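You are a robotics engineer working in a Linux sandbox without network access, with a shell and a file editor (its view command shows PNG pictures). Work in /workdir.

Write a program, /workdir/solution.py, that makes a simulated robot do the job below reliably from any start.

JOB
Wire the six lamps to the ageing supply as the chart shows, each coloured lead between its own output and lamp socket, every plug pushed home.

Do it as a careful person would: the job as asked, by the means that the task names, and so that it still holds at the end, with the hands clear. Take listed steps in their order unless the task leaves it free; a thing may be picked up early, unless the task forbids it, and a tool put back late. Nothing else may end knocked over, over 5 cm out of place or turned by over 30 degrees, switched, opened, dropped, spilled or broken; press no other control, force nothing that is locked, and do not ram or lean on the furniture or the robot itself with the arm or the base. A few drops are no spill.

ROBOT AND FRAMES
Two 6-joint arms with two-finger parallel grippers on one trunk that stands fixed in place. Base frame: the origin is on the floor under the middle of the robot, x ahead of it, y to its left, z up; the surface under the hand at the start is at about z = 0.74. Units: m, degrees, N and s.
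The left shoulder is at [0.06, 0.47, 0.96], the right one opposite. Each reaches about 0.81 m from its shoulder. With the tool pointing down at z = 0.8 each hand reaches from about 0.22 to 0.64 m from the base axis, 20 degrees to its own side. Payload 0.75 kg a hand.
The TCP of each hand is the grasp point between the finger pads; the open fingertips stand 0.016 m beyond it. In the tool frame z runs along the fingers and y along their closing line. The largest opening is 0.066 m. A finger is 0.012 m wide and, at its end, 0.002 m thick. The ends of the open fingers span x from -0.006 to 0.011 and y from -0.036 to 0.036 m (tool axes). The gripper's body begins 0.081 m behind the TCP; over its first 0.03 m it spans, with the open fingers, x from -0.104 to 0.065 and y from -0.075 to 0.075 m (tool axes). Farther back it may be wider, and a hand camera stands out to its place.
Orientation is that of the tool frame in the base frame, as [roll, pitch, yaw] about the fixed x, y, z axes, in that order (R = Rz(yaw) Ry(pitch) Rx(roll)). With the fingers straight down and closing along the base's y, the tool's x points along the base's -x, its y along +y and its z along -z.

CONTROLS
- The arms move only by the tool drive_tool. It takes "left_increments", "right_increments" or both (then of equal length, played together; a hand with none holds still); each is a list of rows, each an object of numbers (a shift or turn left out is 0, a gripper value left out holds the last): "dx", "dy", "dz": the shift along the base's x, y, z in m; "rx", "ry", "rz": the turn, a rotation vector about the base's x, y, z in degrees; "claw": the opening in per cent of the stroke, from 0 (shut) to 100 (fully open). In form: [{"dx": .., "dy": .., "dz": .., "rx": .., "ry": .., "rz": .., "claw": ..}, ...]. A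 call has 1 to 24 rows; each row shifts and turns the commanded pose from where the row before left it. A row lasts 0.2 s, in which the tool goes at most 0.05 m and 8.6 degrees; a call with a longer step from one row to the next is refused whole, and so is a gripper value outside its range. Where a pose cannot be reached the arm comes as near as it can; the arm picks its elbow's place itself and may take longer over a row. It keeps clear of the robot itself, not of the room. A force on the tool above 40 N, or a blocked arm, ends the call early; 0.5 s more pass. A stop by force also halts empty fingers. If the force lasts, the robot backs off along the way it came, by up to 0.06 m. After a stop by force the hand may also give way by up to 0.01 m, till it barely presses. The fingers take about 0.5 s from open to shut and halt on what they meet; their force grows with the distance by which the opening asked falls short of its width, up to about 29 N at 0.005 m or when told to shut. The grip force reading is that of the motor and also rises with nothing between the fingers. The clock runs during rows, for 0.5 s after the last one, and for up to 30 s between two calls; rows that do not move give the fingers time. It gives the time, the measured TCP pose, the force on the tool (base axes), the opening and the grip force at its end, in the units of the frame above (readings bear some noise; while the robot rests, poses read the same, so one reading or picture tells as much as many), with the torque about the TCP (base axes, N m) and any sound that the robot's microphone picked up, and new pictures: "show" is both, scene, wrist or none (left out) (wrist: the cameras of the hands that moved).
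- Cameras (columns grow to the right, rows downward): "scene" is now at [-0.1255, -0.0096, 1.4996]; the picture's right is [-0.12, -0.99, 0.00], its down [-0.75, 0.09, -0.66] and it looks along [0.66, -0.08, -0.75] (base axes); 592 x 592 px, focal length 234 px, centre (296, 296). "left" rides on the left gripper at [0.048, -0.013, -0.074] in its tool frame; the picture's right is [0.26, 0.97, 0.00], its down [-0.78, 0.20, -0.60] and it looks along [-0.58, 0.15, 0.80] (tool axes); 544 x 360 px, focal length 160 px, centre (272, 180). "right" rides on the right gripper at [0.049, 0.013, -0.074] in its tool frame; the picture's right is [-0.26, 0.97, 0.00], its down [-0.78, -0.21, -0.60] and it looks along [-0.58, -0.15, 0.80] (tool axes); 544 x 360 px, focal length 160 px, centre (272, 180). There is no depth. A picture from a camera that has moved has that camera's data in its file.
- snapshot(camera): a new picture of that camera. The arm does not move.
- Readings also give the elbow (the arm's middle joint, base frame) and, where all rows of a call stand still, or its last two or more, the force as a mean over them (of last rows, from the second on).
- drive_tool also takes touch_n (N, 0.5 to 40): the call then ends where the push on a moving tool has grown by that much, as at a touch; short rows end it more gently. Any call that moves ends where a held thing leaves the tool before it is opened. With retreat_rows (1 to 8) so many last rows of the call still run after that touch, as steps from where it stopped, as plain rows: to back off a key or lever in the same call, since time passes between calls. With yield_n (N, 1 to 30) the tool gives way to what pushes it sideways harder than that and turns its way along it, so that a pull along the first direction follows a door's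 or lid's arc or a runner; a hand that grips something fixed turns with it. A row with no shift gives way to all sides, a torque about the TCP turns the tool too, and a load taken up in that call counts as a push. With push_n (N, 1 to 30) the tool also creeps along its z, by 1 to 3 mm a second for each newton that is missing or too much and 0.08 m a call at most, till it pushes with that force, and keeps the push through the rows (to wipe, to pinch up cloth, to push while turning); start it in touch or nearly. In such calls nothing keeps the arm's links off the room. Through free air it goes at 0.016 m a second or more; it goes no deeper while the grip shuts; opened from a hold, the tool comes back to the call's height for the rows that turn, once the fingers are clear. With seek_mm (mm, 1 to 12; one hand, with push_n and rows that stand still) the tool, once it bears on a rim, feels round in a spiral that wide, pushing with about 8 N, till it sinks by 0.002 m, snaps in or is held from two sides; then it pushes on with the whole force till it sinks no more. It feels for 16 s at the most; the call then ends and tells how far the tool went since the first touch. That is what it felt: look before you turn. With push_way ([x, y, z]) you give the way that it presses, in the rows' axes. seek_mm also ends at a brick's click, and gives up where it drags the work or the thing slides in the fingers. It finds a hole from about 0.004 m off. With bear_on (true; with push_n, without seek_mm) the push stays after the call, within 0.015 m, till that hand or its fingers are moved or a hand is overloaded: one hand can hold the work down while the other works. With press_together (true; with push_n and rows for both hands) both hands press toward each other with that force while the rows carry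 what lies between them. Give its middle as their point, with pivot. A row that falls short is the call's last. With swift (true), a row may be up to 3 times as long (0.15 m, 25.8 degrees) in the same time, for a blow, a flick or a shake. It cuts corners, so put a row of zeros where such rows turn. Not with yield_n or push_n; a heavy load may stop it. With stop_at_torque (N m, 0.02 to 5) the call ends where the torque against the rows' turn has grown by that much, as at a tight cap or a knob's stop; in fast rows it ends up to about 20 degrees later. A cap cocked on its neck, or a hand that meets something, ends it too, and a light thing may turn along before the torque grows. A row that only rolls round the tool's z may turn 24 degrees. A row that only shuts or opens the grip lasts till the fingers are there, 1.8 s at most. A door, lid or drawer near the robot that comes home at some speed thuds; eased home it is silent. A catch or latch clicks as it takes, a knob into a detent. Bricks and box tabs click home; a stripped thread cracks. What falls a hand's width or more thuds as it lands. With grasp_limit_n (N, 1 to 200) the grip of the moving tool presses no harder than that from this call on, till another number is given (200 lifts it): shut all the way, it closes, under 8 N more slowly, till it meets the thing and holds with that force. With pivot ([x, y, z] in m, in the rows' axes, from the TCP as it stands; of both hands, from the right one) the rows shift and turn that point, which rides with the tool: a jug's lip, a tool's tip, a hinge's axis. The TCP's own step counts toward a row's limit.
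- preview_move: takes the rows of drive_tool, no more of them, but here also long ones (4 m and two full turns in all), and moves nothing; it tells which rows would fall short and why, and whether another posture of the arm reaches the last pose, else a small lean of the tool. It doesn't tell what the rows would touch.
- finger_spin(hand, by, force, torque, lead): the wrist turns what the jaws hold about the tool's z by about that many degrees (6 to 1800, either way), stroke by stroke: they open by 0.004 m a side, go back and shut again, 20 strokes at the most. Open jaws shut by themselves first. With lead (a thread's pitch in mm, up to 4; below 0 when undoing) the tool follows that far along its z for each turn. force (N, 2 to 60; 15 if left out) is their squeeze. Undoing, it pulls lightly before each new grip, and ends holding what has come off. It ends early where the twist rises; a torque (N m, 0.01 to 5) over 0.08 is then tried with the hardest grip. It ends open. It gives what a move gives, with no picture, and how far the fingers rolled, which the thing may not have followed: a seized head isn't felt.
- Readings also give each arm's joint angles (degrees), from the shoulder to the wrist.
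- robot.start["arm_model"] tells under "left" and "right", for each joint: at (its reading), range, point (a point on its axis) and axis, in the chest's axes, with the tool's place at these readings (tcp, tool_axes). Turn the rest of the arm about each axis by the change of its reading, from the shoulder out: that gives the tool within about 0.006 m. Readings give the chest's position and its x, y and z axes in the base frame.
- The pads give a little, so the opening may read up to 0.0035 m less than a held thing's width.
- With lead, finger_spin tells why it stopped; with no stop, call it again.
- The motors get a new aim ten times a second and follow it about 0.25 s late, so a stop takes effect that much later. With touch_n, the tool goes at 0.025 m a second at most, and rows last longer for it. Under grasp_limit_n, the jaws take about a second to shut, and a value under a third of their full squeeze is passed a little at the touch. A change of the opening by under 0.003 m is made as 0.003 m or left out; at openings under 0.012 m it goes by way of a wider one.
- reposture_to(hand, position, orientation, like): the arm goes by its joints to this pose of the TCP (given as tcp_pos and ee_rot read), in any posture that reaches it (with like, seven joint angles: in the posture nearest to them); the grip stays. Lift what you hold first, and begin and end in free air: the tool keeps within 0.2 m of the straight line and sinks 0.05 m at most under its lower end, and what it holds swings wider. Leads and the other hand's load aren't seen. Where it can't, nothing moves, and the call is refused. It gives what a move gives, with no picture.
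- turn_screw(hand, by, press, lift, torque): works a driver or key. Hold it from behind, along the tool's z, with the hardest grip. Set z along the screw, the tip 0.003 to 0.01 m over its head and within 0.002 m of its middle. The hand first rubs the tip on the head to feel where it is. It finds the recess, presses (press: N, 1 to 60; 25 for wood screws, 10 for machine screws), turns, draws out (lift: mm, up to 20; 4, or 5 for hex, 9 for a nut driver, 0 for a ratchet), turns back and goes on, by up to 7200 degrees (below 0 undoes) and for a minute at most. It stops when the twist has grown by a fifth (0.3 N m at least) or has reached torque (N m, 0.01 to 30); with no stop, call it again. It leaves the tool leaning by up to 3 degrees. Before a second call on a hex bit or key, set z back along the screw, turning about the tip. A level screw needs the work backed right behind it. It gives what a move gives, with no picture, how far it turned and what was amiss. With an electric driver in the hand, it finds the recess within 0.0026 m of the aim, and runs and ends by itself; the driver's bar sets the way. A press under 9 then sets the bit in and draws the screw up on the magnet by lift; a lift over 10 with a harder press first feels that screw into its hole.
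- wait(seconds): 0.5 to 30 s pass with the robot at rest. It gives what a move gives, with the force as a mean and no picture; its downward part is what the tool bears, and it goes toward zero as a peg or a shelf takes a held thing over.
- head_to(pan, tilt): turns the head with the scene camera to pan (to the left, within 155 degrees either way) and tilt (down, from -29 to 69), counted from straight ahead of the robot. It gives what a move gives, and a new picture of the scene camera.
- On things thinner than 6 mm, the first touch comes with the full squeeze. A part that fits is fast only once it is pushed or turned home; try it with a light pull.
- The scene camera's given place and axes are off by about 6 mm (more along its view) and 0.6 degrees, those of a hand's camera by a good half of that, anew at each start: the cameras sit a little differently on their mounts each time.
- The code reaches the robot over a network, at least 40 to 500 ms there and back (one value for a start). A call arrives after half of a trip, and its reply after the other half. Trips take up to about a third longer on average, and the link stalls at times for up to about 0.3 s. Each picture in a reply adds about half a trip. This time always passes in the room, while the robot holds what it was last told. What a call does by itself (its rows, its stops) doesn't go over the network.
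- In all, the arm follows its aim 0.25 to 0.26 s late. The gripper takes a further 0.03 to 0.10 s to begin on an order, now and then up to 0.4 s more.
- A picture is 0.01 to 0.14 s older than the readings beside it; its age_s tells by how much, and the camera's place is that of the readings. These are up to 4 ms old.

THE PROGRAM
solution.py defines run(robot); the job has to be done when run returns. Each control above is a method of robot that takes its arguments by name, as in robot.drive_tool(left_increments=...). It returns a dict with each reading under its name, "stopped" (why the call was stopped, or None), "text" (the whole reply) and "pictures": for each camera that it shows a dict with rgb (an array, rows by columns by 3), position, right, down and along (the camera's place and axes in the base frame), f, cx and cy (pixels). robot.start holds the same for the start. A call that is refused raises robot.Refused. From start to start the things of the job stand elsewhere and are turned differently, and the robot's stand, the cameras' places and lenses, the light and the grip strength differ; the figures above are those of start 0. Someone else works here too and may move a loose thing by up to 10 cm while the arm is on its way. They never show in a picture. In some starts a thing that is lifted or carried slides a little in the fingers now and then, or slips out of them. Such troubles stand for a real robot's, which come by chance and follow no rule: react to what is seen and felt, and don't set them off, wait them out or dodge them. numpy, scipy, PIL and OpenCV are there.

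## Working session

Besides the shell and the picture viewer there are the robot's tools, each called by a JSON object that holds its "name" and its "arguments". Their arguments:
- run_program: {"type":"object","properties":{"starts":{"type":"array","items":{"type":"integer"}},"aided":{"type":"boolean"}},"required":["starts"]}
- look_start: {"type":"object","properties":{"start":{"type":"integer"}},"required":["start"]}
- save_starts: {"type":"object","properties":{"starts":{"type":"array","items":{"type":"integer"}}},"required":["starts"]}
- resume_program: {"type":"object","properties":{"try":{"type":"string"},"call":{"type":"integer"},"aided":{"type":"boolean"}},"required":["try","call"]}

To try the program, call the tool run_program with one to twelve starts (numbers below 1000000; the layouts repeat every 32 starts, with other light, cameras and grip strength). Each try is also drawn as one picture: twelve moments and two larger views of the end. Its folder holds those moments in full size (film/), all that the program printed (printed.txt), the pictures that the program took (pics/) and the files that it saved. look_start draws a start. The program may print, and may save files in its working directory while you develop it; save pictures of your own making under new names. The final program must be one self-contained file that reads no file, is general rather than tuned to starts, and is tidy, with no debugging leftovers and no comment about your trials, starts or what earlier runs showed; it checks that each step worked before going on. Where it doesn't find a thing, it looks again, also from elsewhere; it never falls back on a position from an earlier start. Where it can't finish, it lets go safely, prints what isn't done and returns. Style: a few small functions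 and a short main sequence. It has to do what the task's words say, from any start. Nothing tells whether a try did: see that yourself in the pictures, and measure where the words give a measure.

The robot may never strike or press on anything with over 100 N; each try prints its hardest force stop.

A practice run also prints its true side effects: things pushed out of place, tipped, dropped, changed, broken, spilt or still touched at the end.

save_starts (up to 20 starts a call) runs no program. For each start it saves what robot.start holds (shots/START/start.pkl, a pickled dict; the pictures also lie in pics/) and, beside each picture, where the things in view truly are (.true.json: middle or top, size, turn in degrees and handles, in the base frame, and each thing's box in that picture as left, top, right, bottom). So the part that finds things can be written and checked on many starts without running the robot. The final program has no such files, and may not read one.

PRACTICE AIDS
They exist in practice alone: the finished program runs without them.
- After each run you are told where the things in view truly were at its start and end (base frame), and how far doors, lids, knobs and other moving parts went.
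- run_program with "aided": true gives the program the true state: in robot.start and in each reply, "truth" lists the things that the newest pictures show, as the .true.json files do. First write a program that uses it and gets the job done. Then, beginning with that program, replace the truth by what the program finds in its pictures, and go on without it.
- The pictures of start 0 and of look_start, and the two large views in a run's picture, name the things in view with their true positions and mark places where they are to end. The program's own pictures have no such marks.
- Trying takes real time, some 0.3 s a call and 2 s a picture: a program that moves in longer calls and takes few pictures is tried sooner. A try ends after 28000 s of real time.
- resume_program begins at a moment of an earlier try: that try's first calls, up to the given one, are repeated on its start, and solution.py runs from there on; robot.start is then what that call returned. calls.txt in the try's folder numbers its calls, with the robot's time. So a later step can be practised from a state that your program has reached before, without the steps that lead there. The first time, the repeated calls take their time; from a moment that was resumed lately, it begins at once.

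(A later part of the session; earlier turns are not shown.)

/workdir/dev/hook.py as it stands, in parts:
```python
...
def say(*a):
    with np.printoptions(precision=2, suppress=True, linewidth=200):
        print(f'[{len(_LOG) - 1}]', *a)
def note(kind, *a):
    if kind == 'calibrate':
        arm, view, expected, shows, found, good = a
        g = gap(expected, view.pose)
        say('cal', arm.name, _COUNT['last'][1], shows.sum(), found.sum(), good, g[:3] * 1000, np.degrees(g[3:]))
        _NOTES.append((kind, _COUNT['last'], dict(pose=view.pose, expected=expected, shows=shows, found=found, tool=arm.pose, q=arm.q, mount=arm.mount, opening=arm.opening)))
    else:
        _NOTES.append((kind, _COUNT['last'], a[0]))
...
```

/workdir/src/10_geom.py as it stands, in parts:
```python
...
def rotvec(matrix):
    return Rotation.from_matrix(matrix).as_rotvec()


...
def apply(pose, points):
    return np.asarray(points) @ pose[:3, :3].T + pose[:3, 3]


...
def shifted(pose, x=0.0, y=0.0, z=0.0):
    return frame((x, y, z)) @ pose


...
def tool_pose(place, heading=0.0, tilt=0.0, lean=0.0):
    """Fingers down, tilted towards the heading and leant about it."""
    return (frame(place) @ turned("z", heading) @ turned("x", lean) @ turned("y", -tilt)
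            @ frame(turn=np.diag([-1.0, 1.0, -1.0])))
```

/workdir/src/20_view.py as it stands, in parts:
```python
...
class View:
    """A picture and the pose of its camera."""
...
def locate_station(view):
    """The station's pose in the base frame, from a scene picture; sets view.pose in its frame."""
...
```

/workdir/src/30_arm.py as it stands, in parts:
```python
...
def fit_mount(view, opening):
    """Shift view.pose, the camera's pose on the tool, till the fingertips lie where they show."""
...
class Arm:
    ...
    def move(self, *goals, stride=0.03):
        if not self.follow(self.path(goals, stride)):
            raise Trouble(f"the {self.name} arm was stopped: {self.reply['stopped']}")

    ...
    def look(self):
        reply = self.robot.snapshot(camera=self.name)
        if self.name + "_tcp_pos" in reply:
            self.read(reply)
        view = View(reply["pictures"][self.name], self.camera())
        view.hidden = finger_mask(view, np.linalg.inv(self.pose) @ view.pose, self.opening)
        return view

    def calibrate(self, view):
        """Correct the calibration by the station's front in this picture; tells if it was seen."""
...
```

```bash
cd /workdir && ls -la . src dev runs && cat build.sh && cat src/10_geom.py
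```

```text
.:
total 48
drwxr-xr-x  8 agent agent 4096 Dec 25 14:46 .
drwxr-xr-x 22 root  root  4096 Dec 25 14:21 ..
-rwxr-xr-x  1 agent agent  192 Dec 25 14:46 build.sh
drwxr-xr-x  2 agent agent 4096 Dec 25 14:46 dev
drwxr-xr-x  2 agent agent 4096 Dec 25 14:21 pics
drwxr-xr-x  6 agent agent 4096 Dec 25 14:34 runs
drwxr-xr-x 34 agent agent 4096 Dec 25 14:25 shots
-rw-r--r--  1 agent agent 4484 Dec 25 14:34 solution.py
drwxr-xr-x  2 agent agent 4096 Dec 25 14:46 src
drwxr-xr-x  3 agent agent 4096 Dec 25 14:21 start0

dev:
total 80
drwxr-xr-x 2 agent agent 4096 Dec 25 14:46 .
drwxr-xr-x 8 agent agent 4096 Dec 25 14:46 ..
-rw-r--r-- 1 agent agent  730 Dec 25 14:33 an1.py
-rw-r--r-- 1 agent agent  799 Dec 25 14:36 an2.py
-rw-r--r-- 1 agent agent  826 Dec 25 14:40 an3.py
-rw-r--r-- 1 agent agent 2129 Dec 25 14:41 an4.py
-rw-r--r-- 1 agent agent 2106 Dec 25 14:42 an5.py
-rw-r--r-- 1 agent agent 1949 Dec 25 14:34 base.py
-rw-r--r-- 1 agent agent 1798 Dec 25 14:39 cal1.py
-rw-r--r-- 1 agent agent 3947 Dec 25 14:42 cal2.py
-rw-r--r-- 1 agent agent  600 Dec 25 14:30 geo.py
-rw-r--r-- 1 agent agent 1658 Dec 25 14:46 hook.py
-rw-r--r-- 1 agent agent 1251 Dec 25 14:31 kin.py
-rw-r--r-- 1 agent agent 1504 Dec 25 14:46 lib.py
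-rw-r--r-- 1 agent agent  893 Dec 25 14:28 mont.py
-rw-r--r-- 1 agent agent 7112 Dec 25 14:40 panel.py
-rw-r--r-- 1 agent agent  518 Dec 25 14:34 rect.py
-rw-r--r-- 1 agent agent  356 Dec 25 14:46 t1.py
-rw-r--r-- 1 agent agent 1038 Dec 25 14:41 zoom.py

runs:
total 24
drwxr-xr-x 6 agent agent 4096 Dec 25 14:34 .
drwxr-xr-x 8 agent agent 4096 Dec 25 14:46 ..
drwxr-xr-x 3 agent agent 4096 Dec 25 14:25 003_start3
drwxr-xr-x 4 agent agent 4096 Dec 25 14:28 004_start0
drwxr-xr-x 4 agent agent 4096 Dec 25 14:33 005_start0
drwxr-xr-x 4 agent agent 4096 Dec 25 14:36 006_start0

src:
total 36
drwxr-xr-x 2 agent agent  4096 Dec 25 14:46 .
drwxr-xr-x 8 agent agent  4096 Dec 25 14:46 ..
-rw-r--r-- 1 agent agent  2394 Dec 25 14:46 10_geom.py
-rw-r--r-- 1 agent agent  9408 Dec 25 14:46 20_view.py
-rw-r--r-- 1 agent agent 10326 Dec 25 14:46 30_arm.py
#!/bin/bash
# usage: build.sh [experiment file]  (dev build with logging)
cd /workdir; cat src/*.py $1 dev/hook.py > solution.py; python3 -c "import ast;ast.parse(open('solution.py').read())"
"""Wire six lamps to the ageing supply.

All places are in the station's frame: the origin lies on the bench under the middle of the
supply's front, x points into the supply, y to the left and z up. Lengths are in metres.
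"""
import itertools

import cv2
import numpy as np
from scipy.ndimage import gaussian_filter1d
from scipy.spatial.transform import Rotation

MM = 0.001
BENCH_Z = 0.74
SOCKET_Z = 37 * MM
SOCKET_Y = dict(zip("123456ABCDEF", MM * np.array(
    [125, 75, 25, -25, -75, -125, 414.4, 320.2, 226.1, -226.1, -320.2, -414.4])))


class Trouble(Exception):
    """A step did not work; the caller may look again and retry."""


# ---------------------------------------------------------------- geometry

def rotation(vector):
    return cv2.Rodrigues(np.array(vector, float))[0]


def rotvec(matrix):
    return Rotation.from_matrix(matrix).as_rotvec()


def frame(place=(0, 0, 0), turn=np.eye(3)):
    pose = np.eye(4)
    pose[:3, :3], pose[:3, 3] = turn, place
    return pose


def turned(axis, degrees):
    return frame(turn=rotation(np.eye(3)["xyz".index(axis)] * np.radians(degrees)))


def apply(pose, points):
    return np.asarray(points) @ pose[:3, :3].T + pose[:3, 3]


def nudged(pose, step):
    """The pose shifted by step[:3] and turned about its own origin by step[3:]."""
    return frame(pose[:3, 3] + step[:3], rotation(step[3:]) @ pose[:3, :3])


def gap(pose, goal):
    """The step that nudges pose onto goal."""
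    return np.r_[goal[:3, 3] - pose[:3, 3], rotvec(goal[:3, :3] @ pose[:3, :3].T)]


def shifted(pose, x=0.0, y=0.0, z=0.0):
    return frame((x, y, z)) @ pose


def slopes(function, size):
    """Numerical derivative at zero, with the argument's index last."""
    base = function(np.zeros(size))
    return np.stack([(function(step) - base) / 1e-5 for step in 1e-5 * np.eye(size)], -1)


def spread(shift, turn):
    """Covariance of a pose from its deviations in mm and degrees."""
    return np.diag(np.r_[np.ones(3) * shift * MM, np.radians(np.ones(3) * turn)] ** 2)


def unit(vectors):
    return vectors / (np.linalg.norm(vectors, axis=-1, keepdims=True) + 1e-12)


def tool_pose(place, heading=0.0, tilt=0.0, lean=0.0):
    """Fingers down, tilted towards the heading and leant about it."""
    return (frame(place) @ turned("z", heading) @ turned("x", lean) @ turned("y", -tilt)
            @ frame(turn=np.diag([-1.0, 1.0, -1.0])))
```

```bash
cd /workdir && cat src/20_view.py
```

```text
# ---------------------------------------------------------------- pictures

class View:
    """A picture and the pose of its camera."""

    def __init__(self, picture, pose=None):
        self.rgb = picture["rgb"].astype(np.float32)
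        self.focal = picture["f"]
        self.centre = np.array([picture["cx"], picture["cy"]])
        axes = np.array([picture["right"], picture["down"], picture["along"]]).T
        self.stated = frame(picture["position"], Rotation.from_matrix(axes).as_matrix())
        self.pose = self.stated if pose is None else pose
        self.hidden = np.zeros(self.rgb.shape[:2], np.float32)

    def project(self, points, pose=None):
        pose = self.pose if pose is None else pose
        local = (points - pose[:3, 3]) @ pose[:3, :3]
        return self.centre + self.focal * local[..., :2] / np.maximum(local[..., 2:], 0.005)

    def clear(self, pixels):
        """Which pixels lie in the picture and beside the fingers."""
        return sample(self.hidden, pixels[None], outside=1)[0] < 0.01


def sample(image, pixels, outside=0, how=cv2.INTER_LINEAR):
    maps = np.clip(pixels - 0.5, -100, 2000).astype(np.float32)
    return cv2.remap(image, maps[..., 0], maps[..., 1], how, borderValue=(outside,) * 3)


def edge_normals(view, points, outward):
    """Pixels of edge points and the edges' normals there; outward is (tangent, side)."""
    pixels = view.project(points)
    tangent = unit(view.project(points + 1e-4 * outward[0]) - pixels)
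    normal = tangent[:, ::-1] * [-1, 1]
    side = view.project(points + 1e-4 * outward[1]) - pixels
    return pixels, normal * np.sign((normal * side).sum(1))[:, None]


def find_edges(image, pixels, normals, reach, line=False):
    """Search along the normals for a rise in brightness, or for a dark line.

    Returns the pixels found and the strength there, 0 where there is no peak."""
    steps = np.arange(-reach - 3, reach + 3.01, 0.25)
    path = pixels[:, None] + normals[:, None] * steps[:, None]
    beside = normals[:, None, ::-1] * [-0.8, 0.8]
    profile = sum(sample(image, path + k * beside, how=cv2.INTER_CUBIC) for k in (-1, 0, 1)) / 3
    if line:
        response = 24 * gaussian_filter1d(profile, 3.5, axis=1, order=2)
    else:
        response = 4 * gaussian_filter1d(profile, 2.5, axis=1, order=1)
    left, mid, right = response[:, 11:-13], response[:, 12:-12], response[:, 13:-11]
    steps = steps[12:-12]
    peaks = np.where((mid > left) & (mid >= right), mid, 0)
    best = (peaks * np.exp(-0.5 * (steps / reach) ** 2)).argmax(1)
    at = np.arange(len(pixels)), best
    bend = np.minimum(left[at] - 2 * mid[at] + right[at], -1e-6)
    offset = steps[best] + 0.125 * np.clip((left[at] - right[at]) / bend, -1, 1)
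    return pixels + normals * offset[:, None], peaks[at]


def robust_step(misses, slope, offset, covariance, scale, noise=0.5):
    """Least squares on pixel misses with outliers damped and a prior centred on -offset."""
    prior = np.linalg.inv(covariance)
    step = np.zeros(len(prior))
    for _ in range(8):
        weight = 1 / (1 + ((misses + slope @ step) / scale) ** 2) ** 2 / noise ** 2
        information = slope.T @ (slope * weight[:, None]) + prior
        step = -np.linalg.solve(information, slope.T @ (weight * misses) + prior @ offset)
    return step, np.linalg.inv(information)


# ---------------------------------------------------------------- the station's front

def front_edges():
    """Edge points on the front: place, way towards the brighter side, and whether on a ring."""
    rows = []

    def line(a, b, bright, count, x=0.0):
        for t in (np.arange(count) + 0.5) / count:
            rows.append((x, *(np.array(a) * (1 - t) + np.array(b) * t), 0, *bright, 0))

    def label(y0, y1, z0, z1, inward, count):
        line((y0 + 3, z0), (y1 - 3, z0), (0, inward), count, -0.4)
        line((y0 + 3, z1), (y1 - 3, z1), (0, -inward), count, -0.4)
        line((y0, z0 + 3), (y0, z1 - 3), (inward, 0), 4, -0.4)
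        line((y1, z0 + 3), (y1, z1 - 3), (-inward, 0), 4, -0.4)

    for name, y in SOCKET_Y.items():
        for angle in np.arange(20) * np.pi / 10:
            c, s = np.cos(angle), np.sin(angle)
            rows.append((0, y / MM + 9.3 * c, SOCKET_Z / MM + 9.3 * s, 0, c, s, 1))
        if name.isalpha():
            label(y / MM - 13.35, y / MM + 13.35, 52.75, 79.45, 1, 4)
    label(-29.5, 139.6, 81.85, 94.5, -1, 24)
    label(-129.45, -80.6, 81.5, 94.7, -1, 6)
    line((-158, 0), (158, 0), (0, 1), 40)
    for side in (1, -1):
        line((185 * side, -1.1), (456 * side, -1.1), (0, -1), 32)
        line((461.2 * side, 8), (461.2 * side, 80), (side, 0), 8)
    rows = np.array(rows)
    return rows[:, :3] * MM, rows[:, 3:6], rows[:, 6] > 0


FRONT_POINTS, FRONT_SIDES, FRONT_RINGS = front_edges()


def fit_front(view, covariance, centre, reaches, use=True):
    """Refine view.pose on the front's edges. Returns its covariance, and for each
    edge point whether it should show and whether it was found."""
    tangents = np.cross(FRONT_SIDES, [1, 0, 0])
    for reach in reaches:
        pixels, normals = edge_normals(view, FRONT_POINTS, (tangents, FRONT_SIDES))
        steps, rises = find_edges(view.rgb[..., 0].copy(), pixels, normals, reach)
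        lines, depths = find_edges(view.rgb[..., 2].copy(), pixels, normals, reach, line=True)
        found = np.where(FRONT_RINGS[:, None], lines, steps)
        shows = use & view.clear(pixels + 2 * normals) & view.clear(pixels - 2 * normals)
        seen = shows & (np.where(FRONT_RINGS, depths, rises) > 5)

        def misses(step):
            return ((view.project(FRONT_POINTS, nudged(view.pose, step)) - found) * normals).sum(1)

        step, left = robust_step(misses(np.zeros(6))[seen], slopes(misses, 6)[seen],
                                 gap(centre, view.pose), covariance, reach / 3, noise=1.0)
        view.pose = nudged(view.pose, step)
    return left, shows, seen & (np.abs(misses(np.zeros(6))) < 0.7)


def find_rings(view):
    """Pixels of the socket rings, and whether each lies on a blue rack."""
    y, z = np.meshgrid(np.arange(-0.54, 0.54, MM), np.arange(-0.03, 0.11, MM))
    pixels = view.project(np.stack([0 * y, y, z], -1))
    front = sample(view.rgb, pixels, how=cv2.INTER_CUBIC)
    r = np.hypot(*np.mgrid[-13:14, -13:14]).astype(np.float32)
    score = np.max([cv2.matchTemplate(
        front[..., 2], -np.maximum(np.exp(-(r - size) ** 2 / 4), 1.3 * np.exp(-r ** 2 / 11.5)),
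        cv2.TM_CCOEFF_NORMED) for size in (8.3, 9.3, 10.4)], 0)
    peaks = tuple(np.argwhere((score > 0.55) & (score == cv2.dilate(score, np.ones((21, 21))))).T + 13)
    colour = cv2.blur(front, (21, 21))[peaks]
    return pixels[peaks], colour[:, 2] > 1.35 * colour[:, 0]


def match_rings(view, covariance):
    """Set view.pose roughly by the pairing of rings with sockets that explains most of them."""
    rings, blue = find_rings(view)
    sockets = np.array([(0, y, SOCKET_Z) for y in SOCKET_Y.values()])
    pixels = view.project(sockets)
    slope = slopes(lambda step: view.project(sockets, nudged(view.pose, step)), 6)
    prior = np.linalg.inv(covariance)
    pairs = [(i, k) for i in range(len(rings)) for k in range(12)
             if blue[i] == (k > 5) and np.linalg.norm(rings[i] - pixels[k]) < 80]
    best = (0, np.zeros(6))
    for chosen in itertools.combinations(pairs, 2):
        if chosen[0][0] == chosen[1][0] or chosen[0][1] == chosen[1][1]:
            continue
        for within in (12, 6, 4):
            a = np.vstack([slope[k] for _, k in chosen])
            b = np.concatenate([rings[i] - pixels[k] for i, k in chosen])
            step = np.linalg.solve(a.T @ a + prior, a.T @ b)
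            moved = pixels + slope @ step
            chosen = [(i, k) for i, k in pairs if np.linalg.norm(rings[i] - moved[k]) < within] or chosen
        best = max(best, (len(chosen) - 0.1 * step @ prior @ step, step), key=lambda b: b[0])
    view.pose = nudged(view.pose, best[1])


def locate_station(view):
    """The station's pose in the base frame, from a scene picture; sets view.pose in its frame."""
    red, _, blue = np.moveaxis(cv2.GaussianBlur(view.rgb, (0, 0), 0.8), -1, 0)
    blueness = np.clip((blue - red) / (blue + red + 10) * 5 - 0.5, 0, 1)
    rack = np.linspace(0.19, 0.45, 12)
    probes = [(0, side * y, z, weight) for side in (1, -1) for y, z, weight in
              [(y, 0.01, 1) for y in rack] + [(y, -0.012, -1) for y in rack] +
              [(y, z, w) for y, w in ((0.155, -1), (0.19, 1), (0.45, 1), (0.475, -1)) for z in (0.02, 0.04, 0.06)]]
    probes = np.array(probes)
    x, y = (a.ravel() for a in np.meshgrid(np.arange(0.4, 0.72, 0.005), np.arange(-0.25, 0.25, 0.005)))
    places = np.c_[x, y, 0 * x + BENCH_Z]
    options = []
    for yaw in np.arange(-12, 12.1, 1.0):
        points = places[:, None] + apply(turned("z", yaw), probes[:, :3])
        score = sample(blueness, view.project(points, view.stated)) @ probes[:, 3]
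        options.append((score.max() - 0.05 * abs(yaw), tuple(places[score.argmax()]), yaw))
    score, place, yaw = max(options)
    if score < 15:
        raise Trouble("the lamp racks are not in view")
    station = frame(place) @ turned("z", yaw)
    view.pose = np.linalg.inv(station) @ view.stated
    fit_front(view, spread(np.array([15, 15, 5]), np.array([0.6, 0.6, 1.5])), view.pose,
              (2, 2, 1.5, 1.5, 1), ~FRONT_RINGS)
    return station
```

```bash
cd /workdir && cat src/30_arm.py && cat dev/hook.py dev/lib.py dev/zoom.py dev/mont.py
```

```text
# ---------------------------------------------------------------- fingers

FINGER_EDGES = MM * np.array([[(6.8, 0.2, 17.2), (-1.7, 0.0, 16.9)], [(-1.7, 0.0, 16.9), (-13.1, 3.3, -14.1)],
                              [(7.8, 2.1, 17.5), (14.0, 16.0, -13.7)]])
FINGER_HULLS = [MM * np.array(hull) for hull in (
    [(6.8, 0, 17.2), (-1.7, 0, 17), (7.8, 2.1, 17.5), (-13, 3.3, -14), (-16, 3, -57), (22, 2.5, -44), (20, 28, -40)],
    [(22, 2.5, -44), (29, 2.5, -53), (27, 2.5, -62), (22, 24, -41), (28, 22, -52), (27, 22, -62), (-14, 3, -60)],
    [(26, 3, -62), (26, 3, -69), (26, 24, -62), (26, 24, -69), (-9, 3, -62), (-9, 3, -69)])]


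def on_finger(points, side, opening):
    return points * [1, side, 1] + [0, side * opening / 2, 0]


def finger_mask(view, mount, opening):
    mask = np.zeros(view.rgb.shape[:2], np.uint8)
    for side, hull in itertools.product((1, -1), FINGER_HULLS):
        pixels = view.project(on_finger(hull, side, opening), mount) - 0.5
        cv2.fillConvexPoly(mask, cv2.convexHull(np.round(pixels * 8).astype(np.int32)), 1, shift=3)
    return mask.astype(np.float32)


def fit_mount(view, opening):
    """Shift view.pose, the camera's pose on the tool, till the fingertips lie where they show."""
    rows = []
    for side, (edge, count) in itertools.product((1, -1), zip(FINGER_EDGES, (4, 10, 10))):
        a, b = on_finger(edge, side, opening)
        for t in np.linspace(0.25, 0.75 if count < 10 else 1, count):
            point = a + t * (b - a)
            rows.append((point, unit(b - a), unit(point - on_finger(np.array([4, 2, 0]) * MM, side, opening))))
    points, *outward = np.moveaxis(np.array(rows), 1, 0)
    grey = view.rgb.max(-1)
    soft = np.minimum(cv2.GaussianBlur(grey, (0, 0), 1), 110)
    pixels, normals = edge_normals(view, points, outward)
    span = np.arange(-14, 14.1) * MM
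    shifts = np.stack(np.meshgrid(span, span, span[::2]), -1).reshape(-1, 3) @ view.pose[:3, :3].T
    moved = view.project(points - shifts[:, None])
    contrast = sample(soft, moved + 1.5 * normals) - sample(soft, moved - 1.5 * normals)
    view.pose = shifted(view.pose, *shifts[contrast.sum(1).argmax()])
    for reach in (3, 2, 1.5):
        pixels, normals = edge_normals(view, points, outward)
        found, rises = find_edges(grey, pixels, normals, reach)

        def misses(step):
            return ((view.project(points - step) - found) * normals).sum(1)[rises > 8]

        step, _ = robust_step(misses(np.zeros(3)), slopes(misses, 3), np.zeros(3), np.eye(3) * 1e-4, reach / 3)
        view.pose = shifted(view.pose, *step)
    return (np.abs(misses(step * 0)) < 0.8).sum() > 0.7 * len(points)


# ---------------------------------------------------------------- arms

JOINTS = [0, 1, 3, 4, 5, 6]
ROW_KEYS = ("dx", "dy", "dz", "rx", "ry", "rz")
FULL_OPENING = 66 * MM


class Arm:
    """One arm: its kinematics, a running calibration against the station, and its moves.

    The calibration is a Kalman filter over the joints' zero errors (6), the base's pose (6),
    the camera's turn on its mount (3) and a local rest error (6) that fades as the hand travels.
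    """
    REST_ERROR = spread(0.7, 0.15)

    def __init__(self, robot, name, reply):
        self.robot, self.name = robot, name
        self.side = 1 if name == "left" else -1
        model, chest = robot.start["arm_model"][name], np.array(robot.start["chest position"])
        self.zero = np.radians(np.array(model["at"])[JOINTS])
        self.limits = np.radians(np.array(model["range"])[JOINTS]).T
        self.pivots = np.array(model["point"])[JOINTS] + chest
        self.axes = unit(np.array(model["axis"])[JOINTS])
        self.tcp = frame(model["tcp"] + chest, Rotation.from_matrix(np.array(model["tool_axes"]).T).as_matrix())
        self.base = frame((0, 0, -BENCH_Z))
        self.errors = np.zeros(21)
        self.doubt = np.diag(np.r_[np.radians([1, 1, 1, 2.5, 2.5, 2.5]) ** 2, np.diag(spread(
            np.array([15, 15, 3]), np.array([0.2, 0.2, 0.7]))), np.radians([0.35] * 3) ** 2, np.diag(self.REST_ERROR)])
        self.friction = np.radians([0.13, 0.85, 0.35, 0.35, 0.4, 0.4])
        self.lag = np.zeros(6)
        self.read(reply)
        self.mount = np.linalg.inv(self.chain(self.q)[0]) @ View(robot.start["pictures"][name]).stated
        self.fixed_at = self.pose

    def chain(self, q):
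        """The tool's pose in the base frame at these joint angles, and its Jacobian."""
        pose, pivots, axes = np.eye(4), [], []
        for pivot, axis, angle in zip(self.pivots, self.axes, q - self.zero):
            pivots.append(apply(pose, pivot))
            axes.append(pose[:3, :3] @ axis)
            turn = rotation(axis * angle)
            pose = pose @ frame(pivot - turn @ pivot, turn)
        pose = pose @ self.tcp
        return pose, np.c_[np.cross(axes, pose[:3, 3] - np.array(pivots)), axes].T

    def solve(self, goal, q):
        """Joint angles near q that put the chain at goal, and by how much they miss."""
        for _ in range(40):
            pose, jacobian = self.chain(q)
            miss = gap(pose, goal)
            if np.abs(miss).max() < 1e-5:
                break
            step = np.linalg.solve(jacobian.T @ jacobian + 1e-5 * np.eye(6), jacobian.T @ miss)
            q = np.clip(q + step * min(1, 0.4 / np.abs(step).max()), *self.limits)
        return q, np.abs(miss).max()

    def true_pose(self, q, errors=None):
        errors = self.errors if errors is None else errors
        return nudged(nudged(self.base, errors[6:12]) @ self.chain(q + errors[:6])[0], errors[15:])

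    def joints_for(self, goal, near):
        base = nudged(self.base, self.errors[6:12])
        q, miss = self.solve(np.linalg.inv(base) @ nudged(goal, -self.errors[15:]), near + self.errors[:6])
        return q - self.errors[:6], miss

    @property
    def pose(self):
        return self.true_pose(self.q)

    def camera(self, errors=None):
        errors = self.errors if errors is None else errors
        return self.true_pose(self.q, errors) @ self.mount @ frame(turn=rotation(errors[12:15]))

    def read(self, reply):
        self.reply = reply
        turn = Rotation.from_euler("xyz", reply[self.name + "_ee_rot"], degrees=True).as_matrix()
        q = np.radians(np.array(reply[self.name + "_joint angles"])[JOINTS])
        pose, jacobian = self.chain(q)
        weights = np.array([1e4] * 3 + [1e3] * 3)
        a = jacobian * weights[:, None]
        miss = gap(pose, frame(reply[self.name + "_tcp_pos"], turn)) * weights
        self.q = q + np.linalg.solve(a.T @ a + 1e6 * np.eye(6), a.T @ miss)
        self.opening = reply[self.name + "_grip_width"]

    def drive(self, rows, **options):
        self.read(self.robot.drive_tool(**{self.name + "_increments": rows}, **options))
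        return self.reply

    def path(self, goals, stride=0.03, swing=6.0):
        """Joint angles along straight lines through the goals."""
        pose, qs = self.pose, [self.q]
        for goal in goals:
            step = gap(pose, goal)
            count = int(max(np.linalg.norm(step[:3]) / stride, np.degrees(np.linalg.norm(step[3:])) / swing)) + 1
            for k in range(count):
                qs.append(self.joints_for(nudged(pose, step * (k + 1) / count), qs[-1])[0])
            pose = goal
        return qs

    def follow(self, qs, **options):
        """Drive through joint angles, leading each joint by the lag that its friction causes."""
        start, lag, rows = self.q, self.lag, []
        aim = self.chain(start + lag)[0]
        for before, q in zip(qs, qs[1:]):
            lag = np.where(np.abs(q - before) > 1e-4, np.sign(q - before) * self.friction, lag)
            step = gap(aim, self.chain(q + lag)[0])
            aim = nudged(aim, step)
            step[3:] = np.degrees(step[3:])
            count = int(max(np.linalg.norm(step[:3]) / 0.045, np.linalg.norm(step[3:]) / 8)) + 1
            rows += [dict(zip(ROW_KEYS, (step / count).tolist()))] * count
        for k in range(0, len(rows), 24):
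            if self.drive(rows[k:k + 24], **options)["stopped"]:
                break
        moved = self.q - start
        stuck = (np.abs(moved) < np.radians(0.06)) & (np.abs(qs[-1] - start) < np.radians(1.5))
        self.lag = np.clip(np.where(stuck, lag + qs[-1] - self.q, lag), -self.friction, self.friction)
        return not self.reply["stopped"]

    def move(self, *goals, stride=0.03):
        if not self.follow(self.path(goals, stride)):
            raise Trouble(f"the {self.name} arm was stopped: {self.reply['stopped']}")

    def grip(self, opening):
        self.drive([{"claw": 100 * opening / FULL_OPENING}, {}])

    def look(self):
        reply = self.robot.snapshot(camera=self.name)
        if self.name + "_tcp_pos" in reply:
            self.read(reply)
        view = View(reply["pictures"][self.name], self.camera())
        view.hidden = finger_mask(view, np.linalg.inv(self.pose) @ view.pose, self.opening)
        return view

    def calibrate(self, view):
        """Correct the calibration by the station's front in this picture; tells if it was seen."""
        travel = gap(self.fixed_at, self.pose)
        keep = np.exp(-np.linalg.norm(travel[:3]) / 0.15 - np.linalg.norm(travel[3:]) / 0.7)
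        fade = np.r_[np.ones(15), np.full(6, keep)]
        self.errors, self.doubt = self.errors * fade, self.doubt * np.outer(fade, fade)
        self.doubt[15:, 15:] += (1 - keep ** 2) * self.REST_ERROR + spread(0.1, 0.02)
        self.fixed_at = self.pose
        view.pose = expected = self.camera()
        slope = slopes(lambda step: gap(expected, self.camera(self.errors + step)), 21)
        doubt = slope @ self.doubt @ slope.T
        lost = np.trace(doubt[:3, :3]) > (7 * MM) ** 2
        if lost:
            match_rings(view, doubt)
        left, shows, found = fit_front(view, doubt, expected, (5, 4, 3, 2, 1.5) if lost else (4, 3, 2, 1.5))
        good = found.sum() >= max(150 if lost else 25, 0.5 * shows.sum())
        note("calibrate", self, view, expected, shows, found, good)  #DEV
        if good:
            gain = self.doubt @ slope.T @ np.linalg.inv(doubt)
            self.errors = self.errors + gain @ gap(expected, view.pose)
            self.doubt = self.doubt - gain @ (doubt - left) @ gain.T
        view.pose = self.camera()
        return good


# ---- development logging
import pickle as _pickle, traceback as _tb, time as _time
_LOG = []
_NOTES = []
_COUNT = {}
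class _Spy:
    def __init__(s, robot):
        s._r = robot; s.Refused = robot.Refused; s.start = robot.start; s._keep('start', {}, robot.start)
    def _keep(s, name, kw, r):
        k = {a: b for a, b in r.items() if a != 'pictures'}
        k['pictures'] = {}
        for c, p in (r.get('pictures') or {}).items():
            _COUNT[c] = _COUNT.get(c, -1) + 1
            p['index'] = (c, _COUNT[c]); _COUNT['last'] = p['index']
            k['pictures'][c] = {a: b for a, b in p.items() if a != 'rgb'}
        _LOG.append((name, kw, k))
    def __getattr__(s, name):
        f = getattr(s._r, name)
        def call(**kw):
            r = f(**kw); s._keep(name, kw, r); return r
        return call
def say(*a):
    with np.printoptions(precision=2, suppress=True, linewidth=200):
        print(f'[{len(_LOG) - 1}]', *a)
def note(kind, *a):
    if kind == 'calibrate':
        arm, view, expected, shows, found, good = a
        g = gap(expected, view.pose)
        say('cal', arm.name, _COUNT['last'][1], shows.sum(), found.sum(), good, g[:3] * 1000, np.degrees(g[3:]))
        _NOTES.append((kind, _COUNT['last'], dict(pose=view.pose, expected=expected, shows=shows, found=found, tool=arm.pose, q=arm.q, mount=arm.mount, opening=arm.opening)))
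    else:
        _NOTES.append((kind, _COUNT['last'], a[0]))
_run = run
def run(robot):
    spy = _Spy(robot)
    try:
        _run(spy)
    except Exception:
        _tb.print_exc(file=__import__('sys').stdout)
    finally:
        _pickle.dump((_LOG, _NOTES), open('log.pkl', 'wb'))
import sys, glob, pickle, numpy as np
from PIL import Image
sys.path.insert(0,'/workdir/dev')
from zoom import zoom, stack
np.set_printoptions(precision=2,suppress=True,linewidth=180)
exec(''.join(open(f).read() for f in sorted(glob.glob('/workdir/src/*.py'))))
def note(*a): pass
def say(*a): print(*a)
class Run:
    def __init__(s,n):
        s.dir=glob.glob(f'/workdir/runs/{int(n):03d}_*')[0]
        s.log,s.notes=pickle.load(open(s.dir+'/log.pkl','rb'))
        s.files={c:sorted(glob.glob(f'{s.dir}/pics/*_{c}.png'),key=lambda f:int(f.split('/')[-1].split('_')[0])) for c in ('left','right','scene')}
        s.pics={p['index']:p for _,_,r in s.log for p in r['pictures'].values()}
        s.call={p['index']:i for i,(_,_,r) in enumerate(s.log) for p in r['pictures'].values()}
    def pic(s,ix):
        p=dict(s.pics[ix]); p['rgb']=np.array(Image.open(s.files[ix[0]][ix[1]]).convert('RGB')); return p
    def view(s,ix,pose=None): return View(s.pic(ix),pose)
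def dots(view,pix,ok=None,sc=3,box=None,flip=True,rad=1.3,gamma=1):
    rgb=(255*(view.rgb/255)**gamma).astype('u1')
    im=cv2.resize(rgb,None,fx=sc,fy=sc,interpolation=cv2.INTER_CUBIC)
    ok=np.ones(len(pix),bool) if ok is None else ok
    for (u,v),o in zip(pix,ok):
        if abs(u)<1e4 and abs(v)<1e4: cv2.circle(im,(int(u*sc*16-8),int(v*sc*16-8)),int(rad*16),(0,255,0) if o else (255,0,255),-1,cv2.LINE_AA,4)
    im=Image.fromarray(im)
    if box: im=im.crop([int(b*sc) for b in box])
    return im.rotate(180) if flip else im
from PIL import Image, ImageDraw
import numpy as np
def zoom(f,box,sc,gamma=1,grid=20):
    im=Image.open(f).convert('RGB') if isinstance(f,str) else Image.fromarray(f)
    im=im.crop(box).resize((int((box[2]-box[0])*sc),int((box[3]-box[1])*sc)),Image.BICUBIC)
    if gamma!=1: im=Image.fromarray((255*(np.array(im)/255)**gamma).astype('u1'))
    d=ImageDraw.Draw(im)
    if grid:
      for x in range((box[0]//grid+1)*grid,box[2],grid):
        d.text(((x-box[0])*sc+2,0),str(x),fill=(255,0,0))
        for y in range((box[1]//grid+1)*grid,box[3],grid):
            X,Y=(x-box[0])*sc,(y-box[1])*sc; d.line((X-2,Y,X+2,Y),fill=(255,0,0)); d.line((X,Y-2,X,Y+2),fill=(255,0,0))
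      for y in range((box[1]//grid+1)*grid,box[3],grid): d.text((0,(y-box[1])*sc-5),str(y),fill=(255,0,0))
    return im
def stack(ims,cols,out='/tmp/a.png'):
    w=max(i.width for i in ims);h=max(i.height for i in ims)
    W=Image.new('RGB',(w*cols,h*((len(ims)+cols-1)//cols)))
    for k,i in enumerate(ims): W.paste(i,(w*(k%cols),h*(k//cols)))
    W.save(out)
import sys
from PIL import Image, ImageDraw
def mont(files, out, cols=2, scale=1.5, crop=None, rot=True):
    ims=[]
    for f in files:
        im=Image.open(f).convert('RGB')
        if crop: im=im.crop(crop)
        if rot and 'scene' not in f and 'film' not in f: im=im.rotate(180)
        im=im.resize((int(im.width*scale),int(im.height*scale)),Image.LANCZOS)
        ImageDraw.Draw(im).text((3,3),f.split('/')[-1],fill=(255,255,0))
        ims.append(im)
    w=max(i.width for i in ims);h=max(i.height for i in ims)
    W=Image.new('RGB',(w*cols,h*((len(ims)+cols-1)//cols)))
    for k,i in enumerate(ims): W.paste(i,(w*(k%cols),h*(k//cols)))
    W.save(out)
if __name__=='__main__':
    d=sys.argv[1]; cols=int(sys.argv[2]); sc=float(sys.argv[3])
    import glob
    fs=[]
    for n in sys.argv[4:]:
        fs+=sorted(glob.glob(f'{d}/pics/{n}*.png'))
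    mont(fs,'/tmp/m.png',cols,sc)
```

View /workdir/start0/pics/000_scene.png

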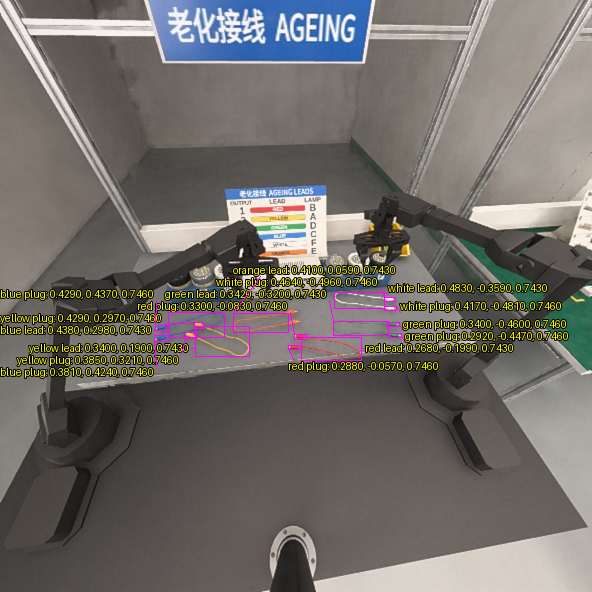

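```bash
cd /workdir && cat solution.py | head -80; ls shots/0 shots/0/pics; cat shots/0/pics/000_scene.true.json | head -c 2500
```

```text
import pickle, time
import numpy as np
import cv2
from scipy.spatial.transform import Rotation as Rot

LOG = []
def rec(tag, r):
    LOG.append((tag, r))
    return r
def dump():
    pickle.dump(LOG, open('log.pkl', 'wb'))

def tool(heading, tilt):
    down = np.diag([-1., 1., -1.])
    return Rot.from_euler('z', heading, degrees=True).as_matrix() @ Rot.from_euler('y', -tilt, degrees=True).as_matrix() @ down

def pose(r, h):
    return np.array(r[h + '_tcp_pos']), Rot.from_euler('xyz', r[h + '_ee_rot'], degrees=True).as_matrix()

def rows_to(p0, R0, p1, R1, step=0.04, turn=8.0, n=None):
    d = np.array(p1) - p0
    w = Rot.from_matrix(R1 @ R0.T).as_rotvec(degrees=True)
    n = n or max(1, int(np.ceil(max(np.linalg.norm(d) / step, np.linalg.norm(w) / turn))))
    return [dict(dx=d[0] / n, dy=d[1] / n, dz=d[2] / n, rx=w[0] / n, ry=w[1] / n, rz=w[2] / n) for _ in range(n)]

def brief(r, h):
    return f"t={r['clock']} {h} p={r[h+'_tcp_pos']} rot={r[h+'_ee_rot']} F={r[h+'_contact_force']} T={r[h+'_wrist_torque']} w={r[h+'_grip_width']} ff={r[h+'_finger_force']} q={r[h+'_joint angles']} stop={r['stopped']}"

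class Dev:
    def __init__(s, robot):
        s.robot = robot; s.r = robot.start; rec('start', s.r)
        s.cmd = {h: pose(s.r, h) for h in ('left', 'right')}
    def send(s, h, rows, tag='', show='none', **kw):
        p, R = s.cmd[h]
        for w in rows:
            p = p + [w.get(k, 0) for k in ('dx', 'dy', 'dz')]
            R = Rot.from_rotvec([w.get(k, 0) for k in ('rx', 'ry', 'rz')], degrees=True).as_matrix() @ R
        s.cmd[h] = p, R
        while rows:
            r = s.robot.drive_tool(**{h + '_increments': rows[:24]}, show=show if len(rows) <= 24 else 'none', **kw)
            rows = rows[24:]
        r['cmd'] = s.cmd[h]; r['h'] = h; s.r = r
        return rec(tag, r)
    def go(s, h, p, R, show='none', tag='', n=None, **kw):
        return s.send(h, rows_to(*s.cmd[h], p, R, n=n), tag, show, **kw)
import numpy as np, pickle
from scipy.spatial.transform import Rotation as Rot
J=[0,1,3,4,5,6]
class Chain:
    def __init__(s,start,h):
        m=start['arm_model'][h]
        s.at=np.radians(np.array(m['at'])[J]); s.lim=np.radians(np.array(m['range'])[J])
        c=np.array(start['chest position'])
        s.pt=np.array(m['point'])[J]+c; a=np.array(m['axis'])[J]; s.ax=a/np.linalg.norm(a,axis=1,keepdims=True)
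        s.p=np.array(m['tcp'])+c; s.R=Rot.from_matrix(np.array(m['tool_axes']).T).as_matrix()
    def fk(s,q):
        R=np.eye(3);t=np.zeros(3);pts=[];axs=[]
        for i in range(6):
            pts.append(R@s.pt[i]+t);axs.append(R@s.ax[i])
            Ri=Rot.from_rotvec(s.ax[i]*(q[i]-s.at[i])).as_matrix()
            t=t+R@(s.pt[i]-Ri@s.pt[i]);R=R@Ri
        p=R@s.p+t;pts=np.array(pts);axs=np.array(axs)
        Jm=np.vstack([np.cross(axs,p-pts).T,axs.T])
        return p,R@s.R,Jm
    def ik(s,p,R,q):
        q=np.array(q,float)
        for _ in range(50):
            p0,R0,Jm=s.fk(q)
            e=np.r_[p-p0,Rot.from_matrix(R@R0.T).as_rotvec()]
            if np.abs(e).max()<1e-6:break
            d=np.linalg.solve(Jm.T@Jm+1e-5*np.eye(6),Jm.T@e)
            q+=d*min(1,0.4/np.abs(d).max())
        return q,np.abs(e).max()

def run(robot):
    D = Dev(robot); go = D.go
    C = {h: Chain(robot.start, h) for h in D.cmd}
    go('right', [0.36, -0.50, 1.0], tool(0, 0))
    go('left', [0.36, 0.50, 1.0], tool(0, 0))
    rec('head', robot.head_to(pan=0, tilt=50))
shots/0:
pics
start.pkl

shots/0/pics:
000_left.json
000_left.png
000_left.true.json
000_right.json
000_right.png
000_right.true.json
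000_scene.json
000_scene.png
000_scene.true.json
{"time_s": 0.0, "things": [{"name": "red lead", "centre": [0.268, -0.199, 0.743], "corners": [[0.213, -0.275, 0.741], [0.245, -0.289, 0.742], [0.323, -0.109, 0.746], [0.285, -0.083, 0.746]], "top_z": 0.747, "box": [301, 337, 361, 360]}, {"name": "red plug", "centre": [0.288, -0.057, 0.746], "size": [0.013, 0.013, 0.038], "yaw": -13.0, "tilt": 90, "foot_top_z": [0.74, 0.753], "box": [288, 345, 301, 349]}, {"name": "red plug", "centre": [0.33, -0.083, 0.746], "size": [0.013, 0.013, 0.038], "yaw": -44.0, "tilt": 90, "foot_top_z": [0.74, 0.753], "box": [294, 334, 306, 339]}, {"name": "yellow lead", "centre": [0.34, 0.19, 0.743], "corners": [[0.278, 0.125, 0.742], [0.309, 0.102, 0.742], [0.416, 0.274, 0.746], [0.372, 0.298, 0.746]], "top_z": 0.747, "box": [195, 326, 249, 356]}, {"name": "yellow plug", "centre": [0.385, 0.321, 0.746], "size": [0.013, 0.013, 0.038], "yaw": -155.0, "tilt": 90, "foot_top_z": [0.74, 0.753], "box": [185, 332, 196, 338]}, {"name": "yellow plug", "centre": [0.429, 0.297, 0.746], "size": [0.013, 0.013, 0.038], "yaw": 76.0, "tilt": 90, "foot_top_z": [0.74, 0.753], "box": [194, 322, 203, 328]}, {"name": "green lead", "centre": [0.342, -0.32, 0.743], "corners": [[0.298, -0.421, 0.746], [0.344, -0.434, 0.746], [0.377, -0.236, 0.742], [0.341, -0.227, 0.742]], "top_z": 0.747, "box": [333, 321, 388, 335]}, {"name": "green plug", "centre": [0.292, -0.447, 0.746], "size": [0.013, 0.013, 0.038], "yaw": -101.0, "tilt": 90, "foot_top_z": [0.74, 0.753], "box": [388, 333, 401, 337]}, {"name": "green plug", "centre": [0.34, -0.46, 0.746], "size": [0.013, 0.013, 0.038], "yaw": 36.0, "tilt": 90, "foot_top_z": [0.74, 0.753], "box": [386, 322, 399, 326]}, {"name": "blue lead", "centre": [0.438, 0.298, 0.743], "corners": [[0.387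, 0.398, 0.746], [0.446, 0.205, 0.742], [0.476, 0.217, 0.742], [0.436, 0.411, 0.746]], "top_z": 0.747, "box": [168, 312, 224, 337]}, {"name": "blue plug", "centre": [0.381, 0.424, 0.746], "size": [0.013, 0.013, 0.038], "yaw": -21.0, "tilt": 90, "foot_top_z": [0.74, 0.753], "box": [154, 335, 168, 341]}, {"name": "blue plug", "centre": [0.429, 0.437, 0.746], "size": [0.013, 0.013, 0.038], "yaw": -138.0, "tilt": 90, "foot_top_z": [0.74, 0.753], "box": [155, 325, 168, 330]}, {"name": "white lead", "centre": [0.483, -0.359, 0.743], "corners": [[0.425, -0.455, 0.746], [0.473, -0.471, 0.746], [0.532, -0.284, 0.742], [0.494, -0.268, 0.742]], "top_z": 0.747, "box": [334, 292, 384, 308]}, {"name": "white plug", "centre": [0.417, -0.481, 0.746
```

```bash
mkdir -p /workdir/exp && cd /workdir && cat > exp/common.py <<'EOF'

def setup(robot, names=('left', 'right')):
    arms = {n: Arm(robot, n, robot.start) for n in ('left', 'right')}
    for a in arms.values():
        a.move(tool_pose((0.36, a.side * 0.5, 0.26)))
    r = robot.head_to(pan=0, tilt=50)
    scene = View(r['pictures']['scene'])
    station = locate_station(scene)
    say('station', station[:3, 3] * 1000, np.degrees(rotvec(station[:3, :3])))
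    note('station', station)
    for a in arms.values():
        a.base = np.linalg.inv(station); a.fixed_at = a.pose
    for n in names:
        a = arms[n]; s = a.side
        home = a.pose
        a.move(tool_pose((-0.12, s * 0.15, 0.18), -10 * s, 45))
        v = a.look(); v.pose = a.mount
        ok = fit_mount(v, a.opening)
        say('mount', ok, (v.pose - a.mount)[:3, 3] * 1000)
        a.mount = v.pose
        a.calibrate(a.look())
        for p, hd, tilt in (((-0.10, s * 0.02, 0.14), -15, 55), ((-0.10, s * 0.3, 0.18), -20, 40), ((-0.06, s * 0.25, 0.13), -10, 45)):
            a.move(tool_pose(p, hd * s, tilt)); a.calibrate(a.look())
        say('errors', np.degrees(a.errors[:6]), a.errors[6:9] * 1000, np.degrees(a.errors[9:15]))
        a.home = home
        a.move(home)
    return arms, scene, station, r

def true_plugs(r, station):
    out = {}
    for t in r['truth']:
        if 'plug' in t['name']:
            out.setdefault(t['name'].split()[0], []).append(apply(np.linalg.inv(station), t['centre']))
    return out
EOF
cat > exp/e1.py <<'EOF'

def run(robot):
    arms, scene, station, r = setup(robot)
    say(type(r['truth']), r['truth'][:2])
    P = true_plugs(r, station)
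    say(P)
    for n, col, hd in (('left', 'yellow', 65), ('right', 'green', -100), ('left', 'blue', 95), ('right', 'white', -100)):
        a = arms[n]
        p = P[col][0]
        for dz, dh, tilt in ((0.10, 0, 25), (0.05, 0, 25), (0.025, 0, 25), (0.05, -50 * a.side, 25), (0.04, -90 * a.side, 10)):
            g = tool_pose(p + [0, 0, dz], hd + dh, tilt)
            a.move(g)
            e = gap(a.pose, g); say('move err', e[:3] * 1000, np.degrees(e[3:]))
            a.move(g)
            e = gap(a.pose, g); say('again err', e[:3] * 1000, np.degrees(e[3:]))
            v = a.look(); a.calibrate(v); note('plug', dict(pose=v.pose, col=col, p=p, hd=hd, tool=a.pose, opening=a.opening))
        a.move(shifted(a.pose, z=0.1))
        a.move(a.home)
EOF
sed -i 's/cat src\/\*.py \$1/cat src\/*.py exp\/common.py $1/' build.sh && ./build.sh exp/e1.py && cat build.sh
```

```text
#!/bin/bash
# usage: build.sh [experiment file]  (dev build with logging)
cd /workdir; cat src/*.py exp/common.py $1 dev/hook.py > solution.py; python3 -c "import ast;ast.parse(open('solution.py').read())"
```

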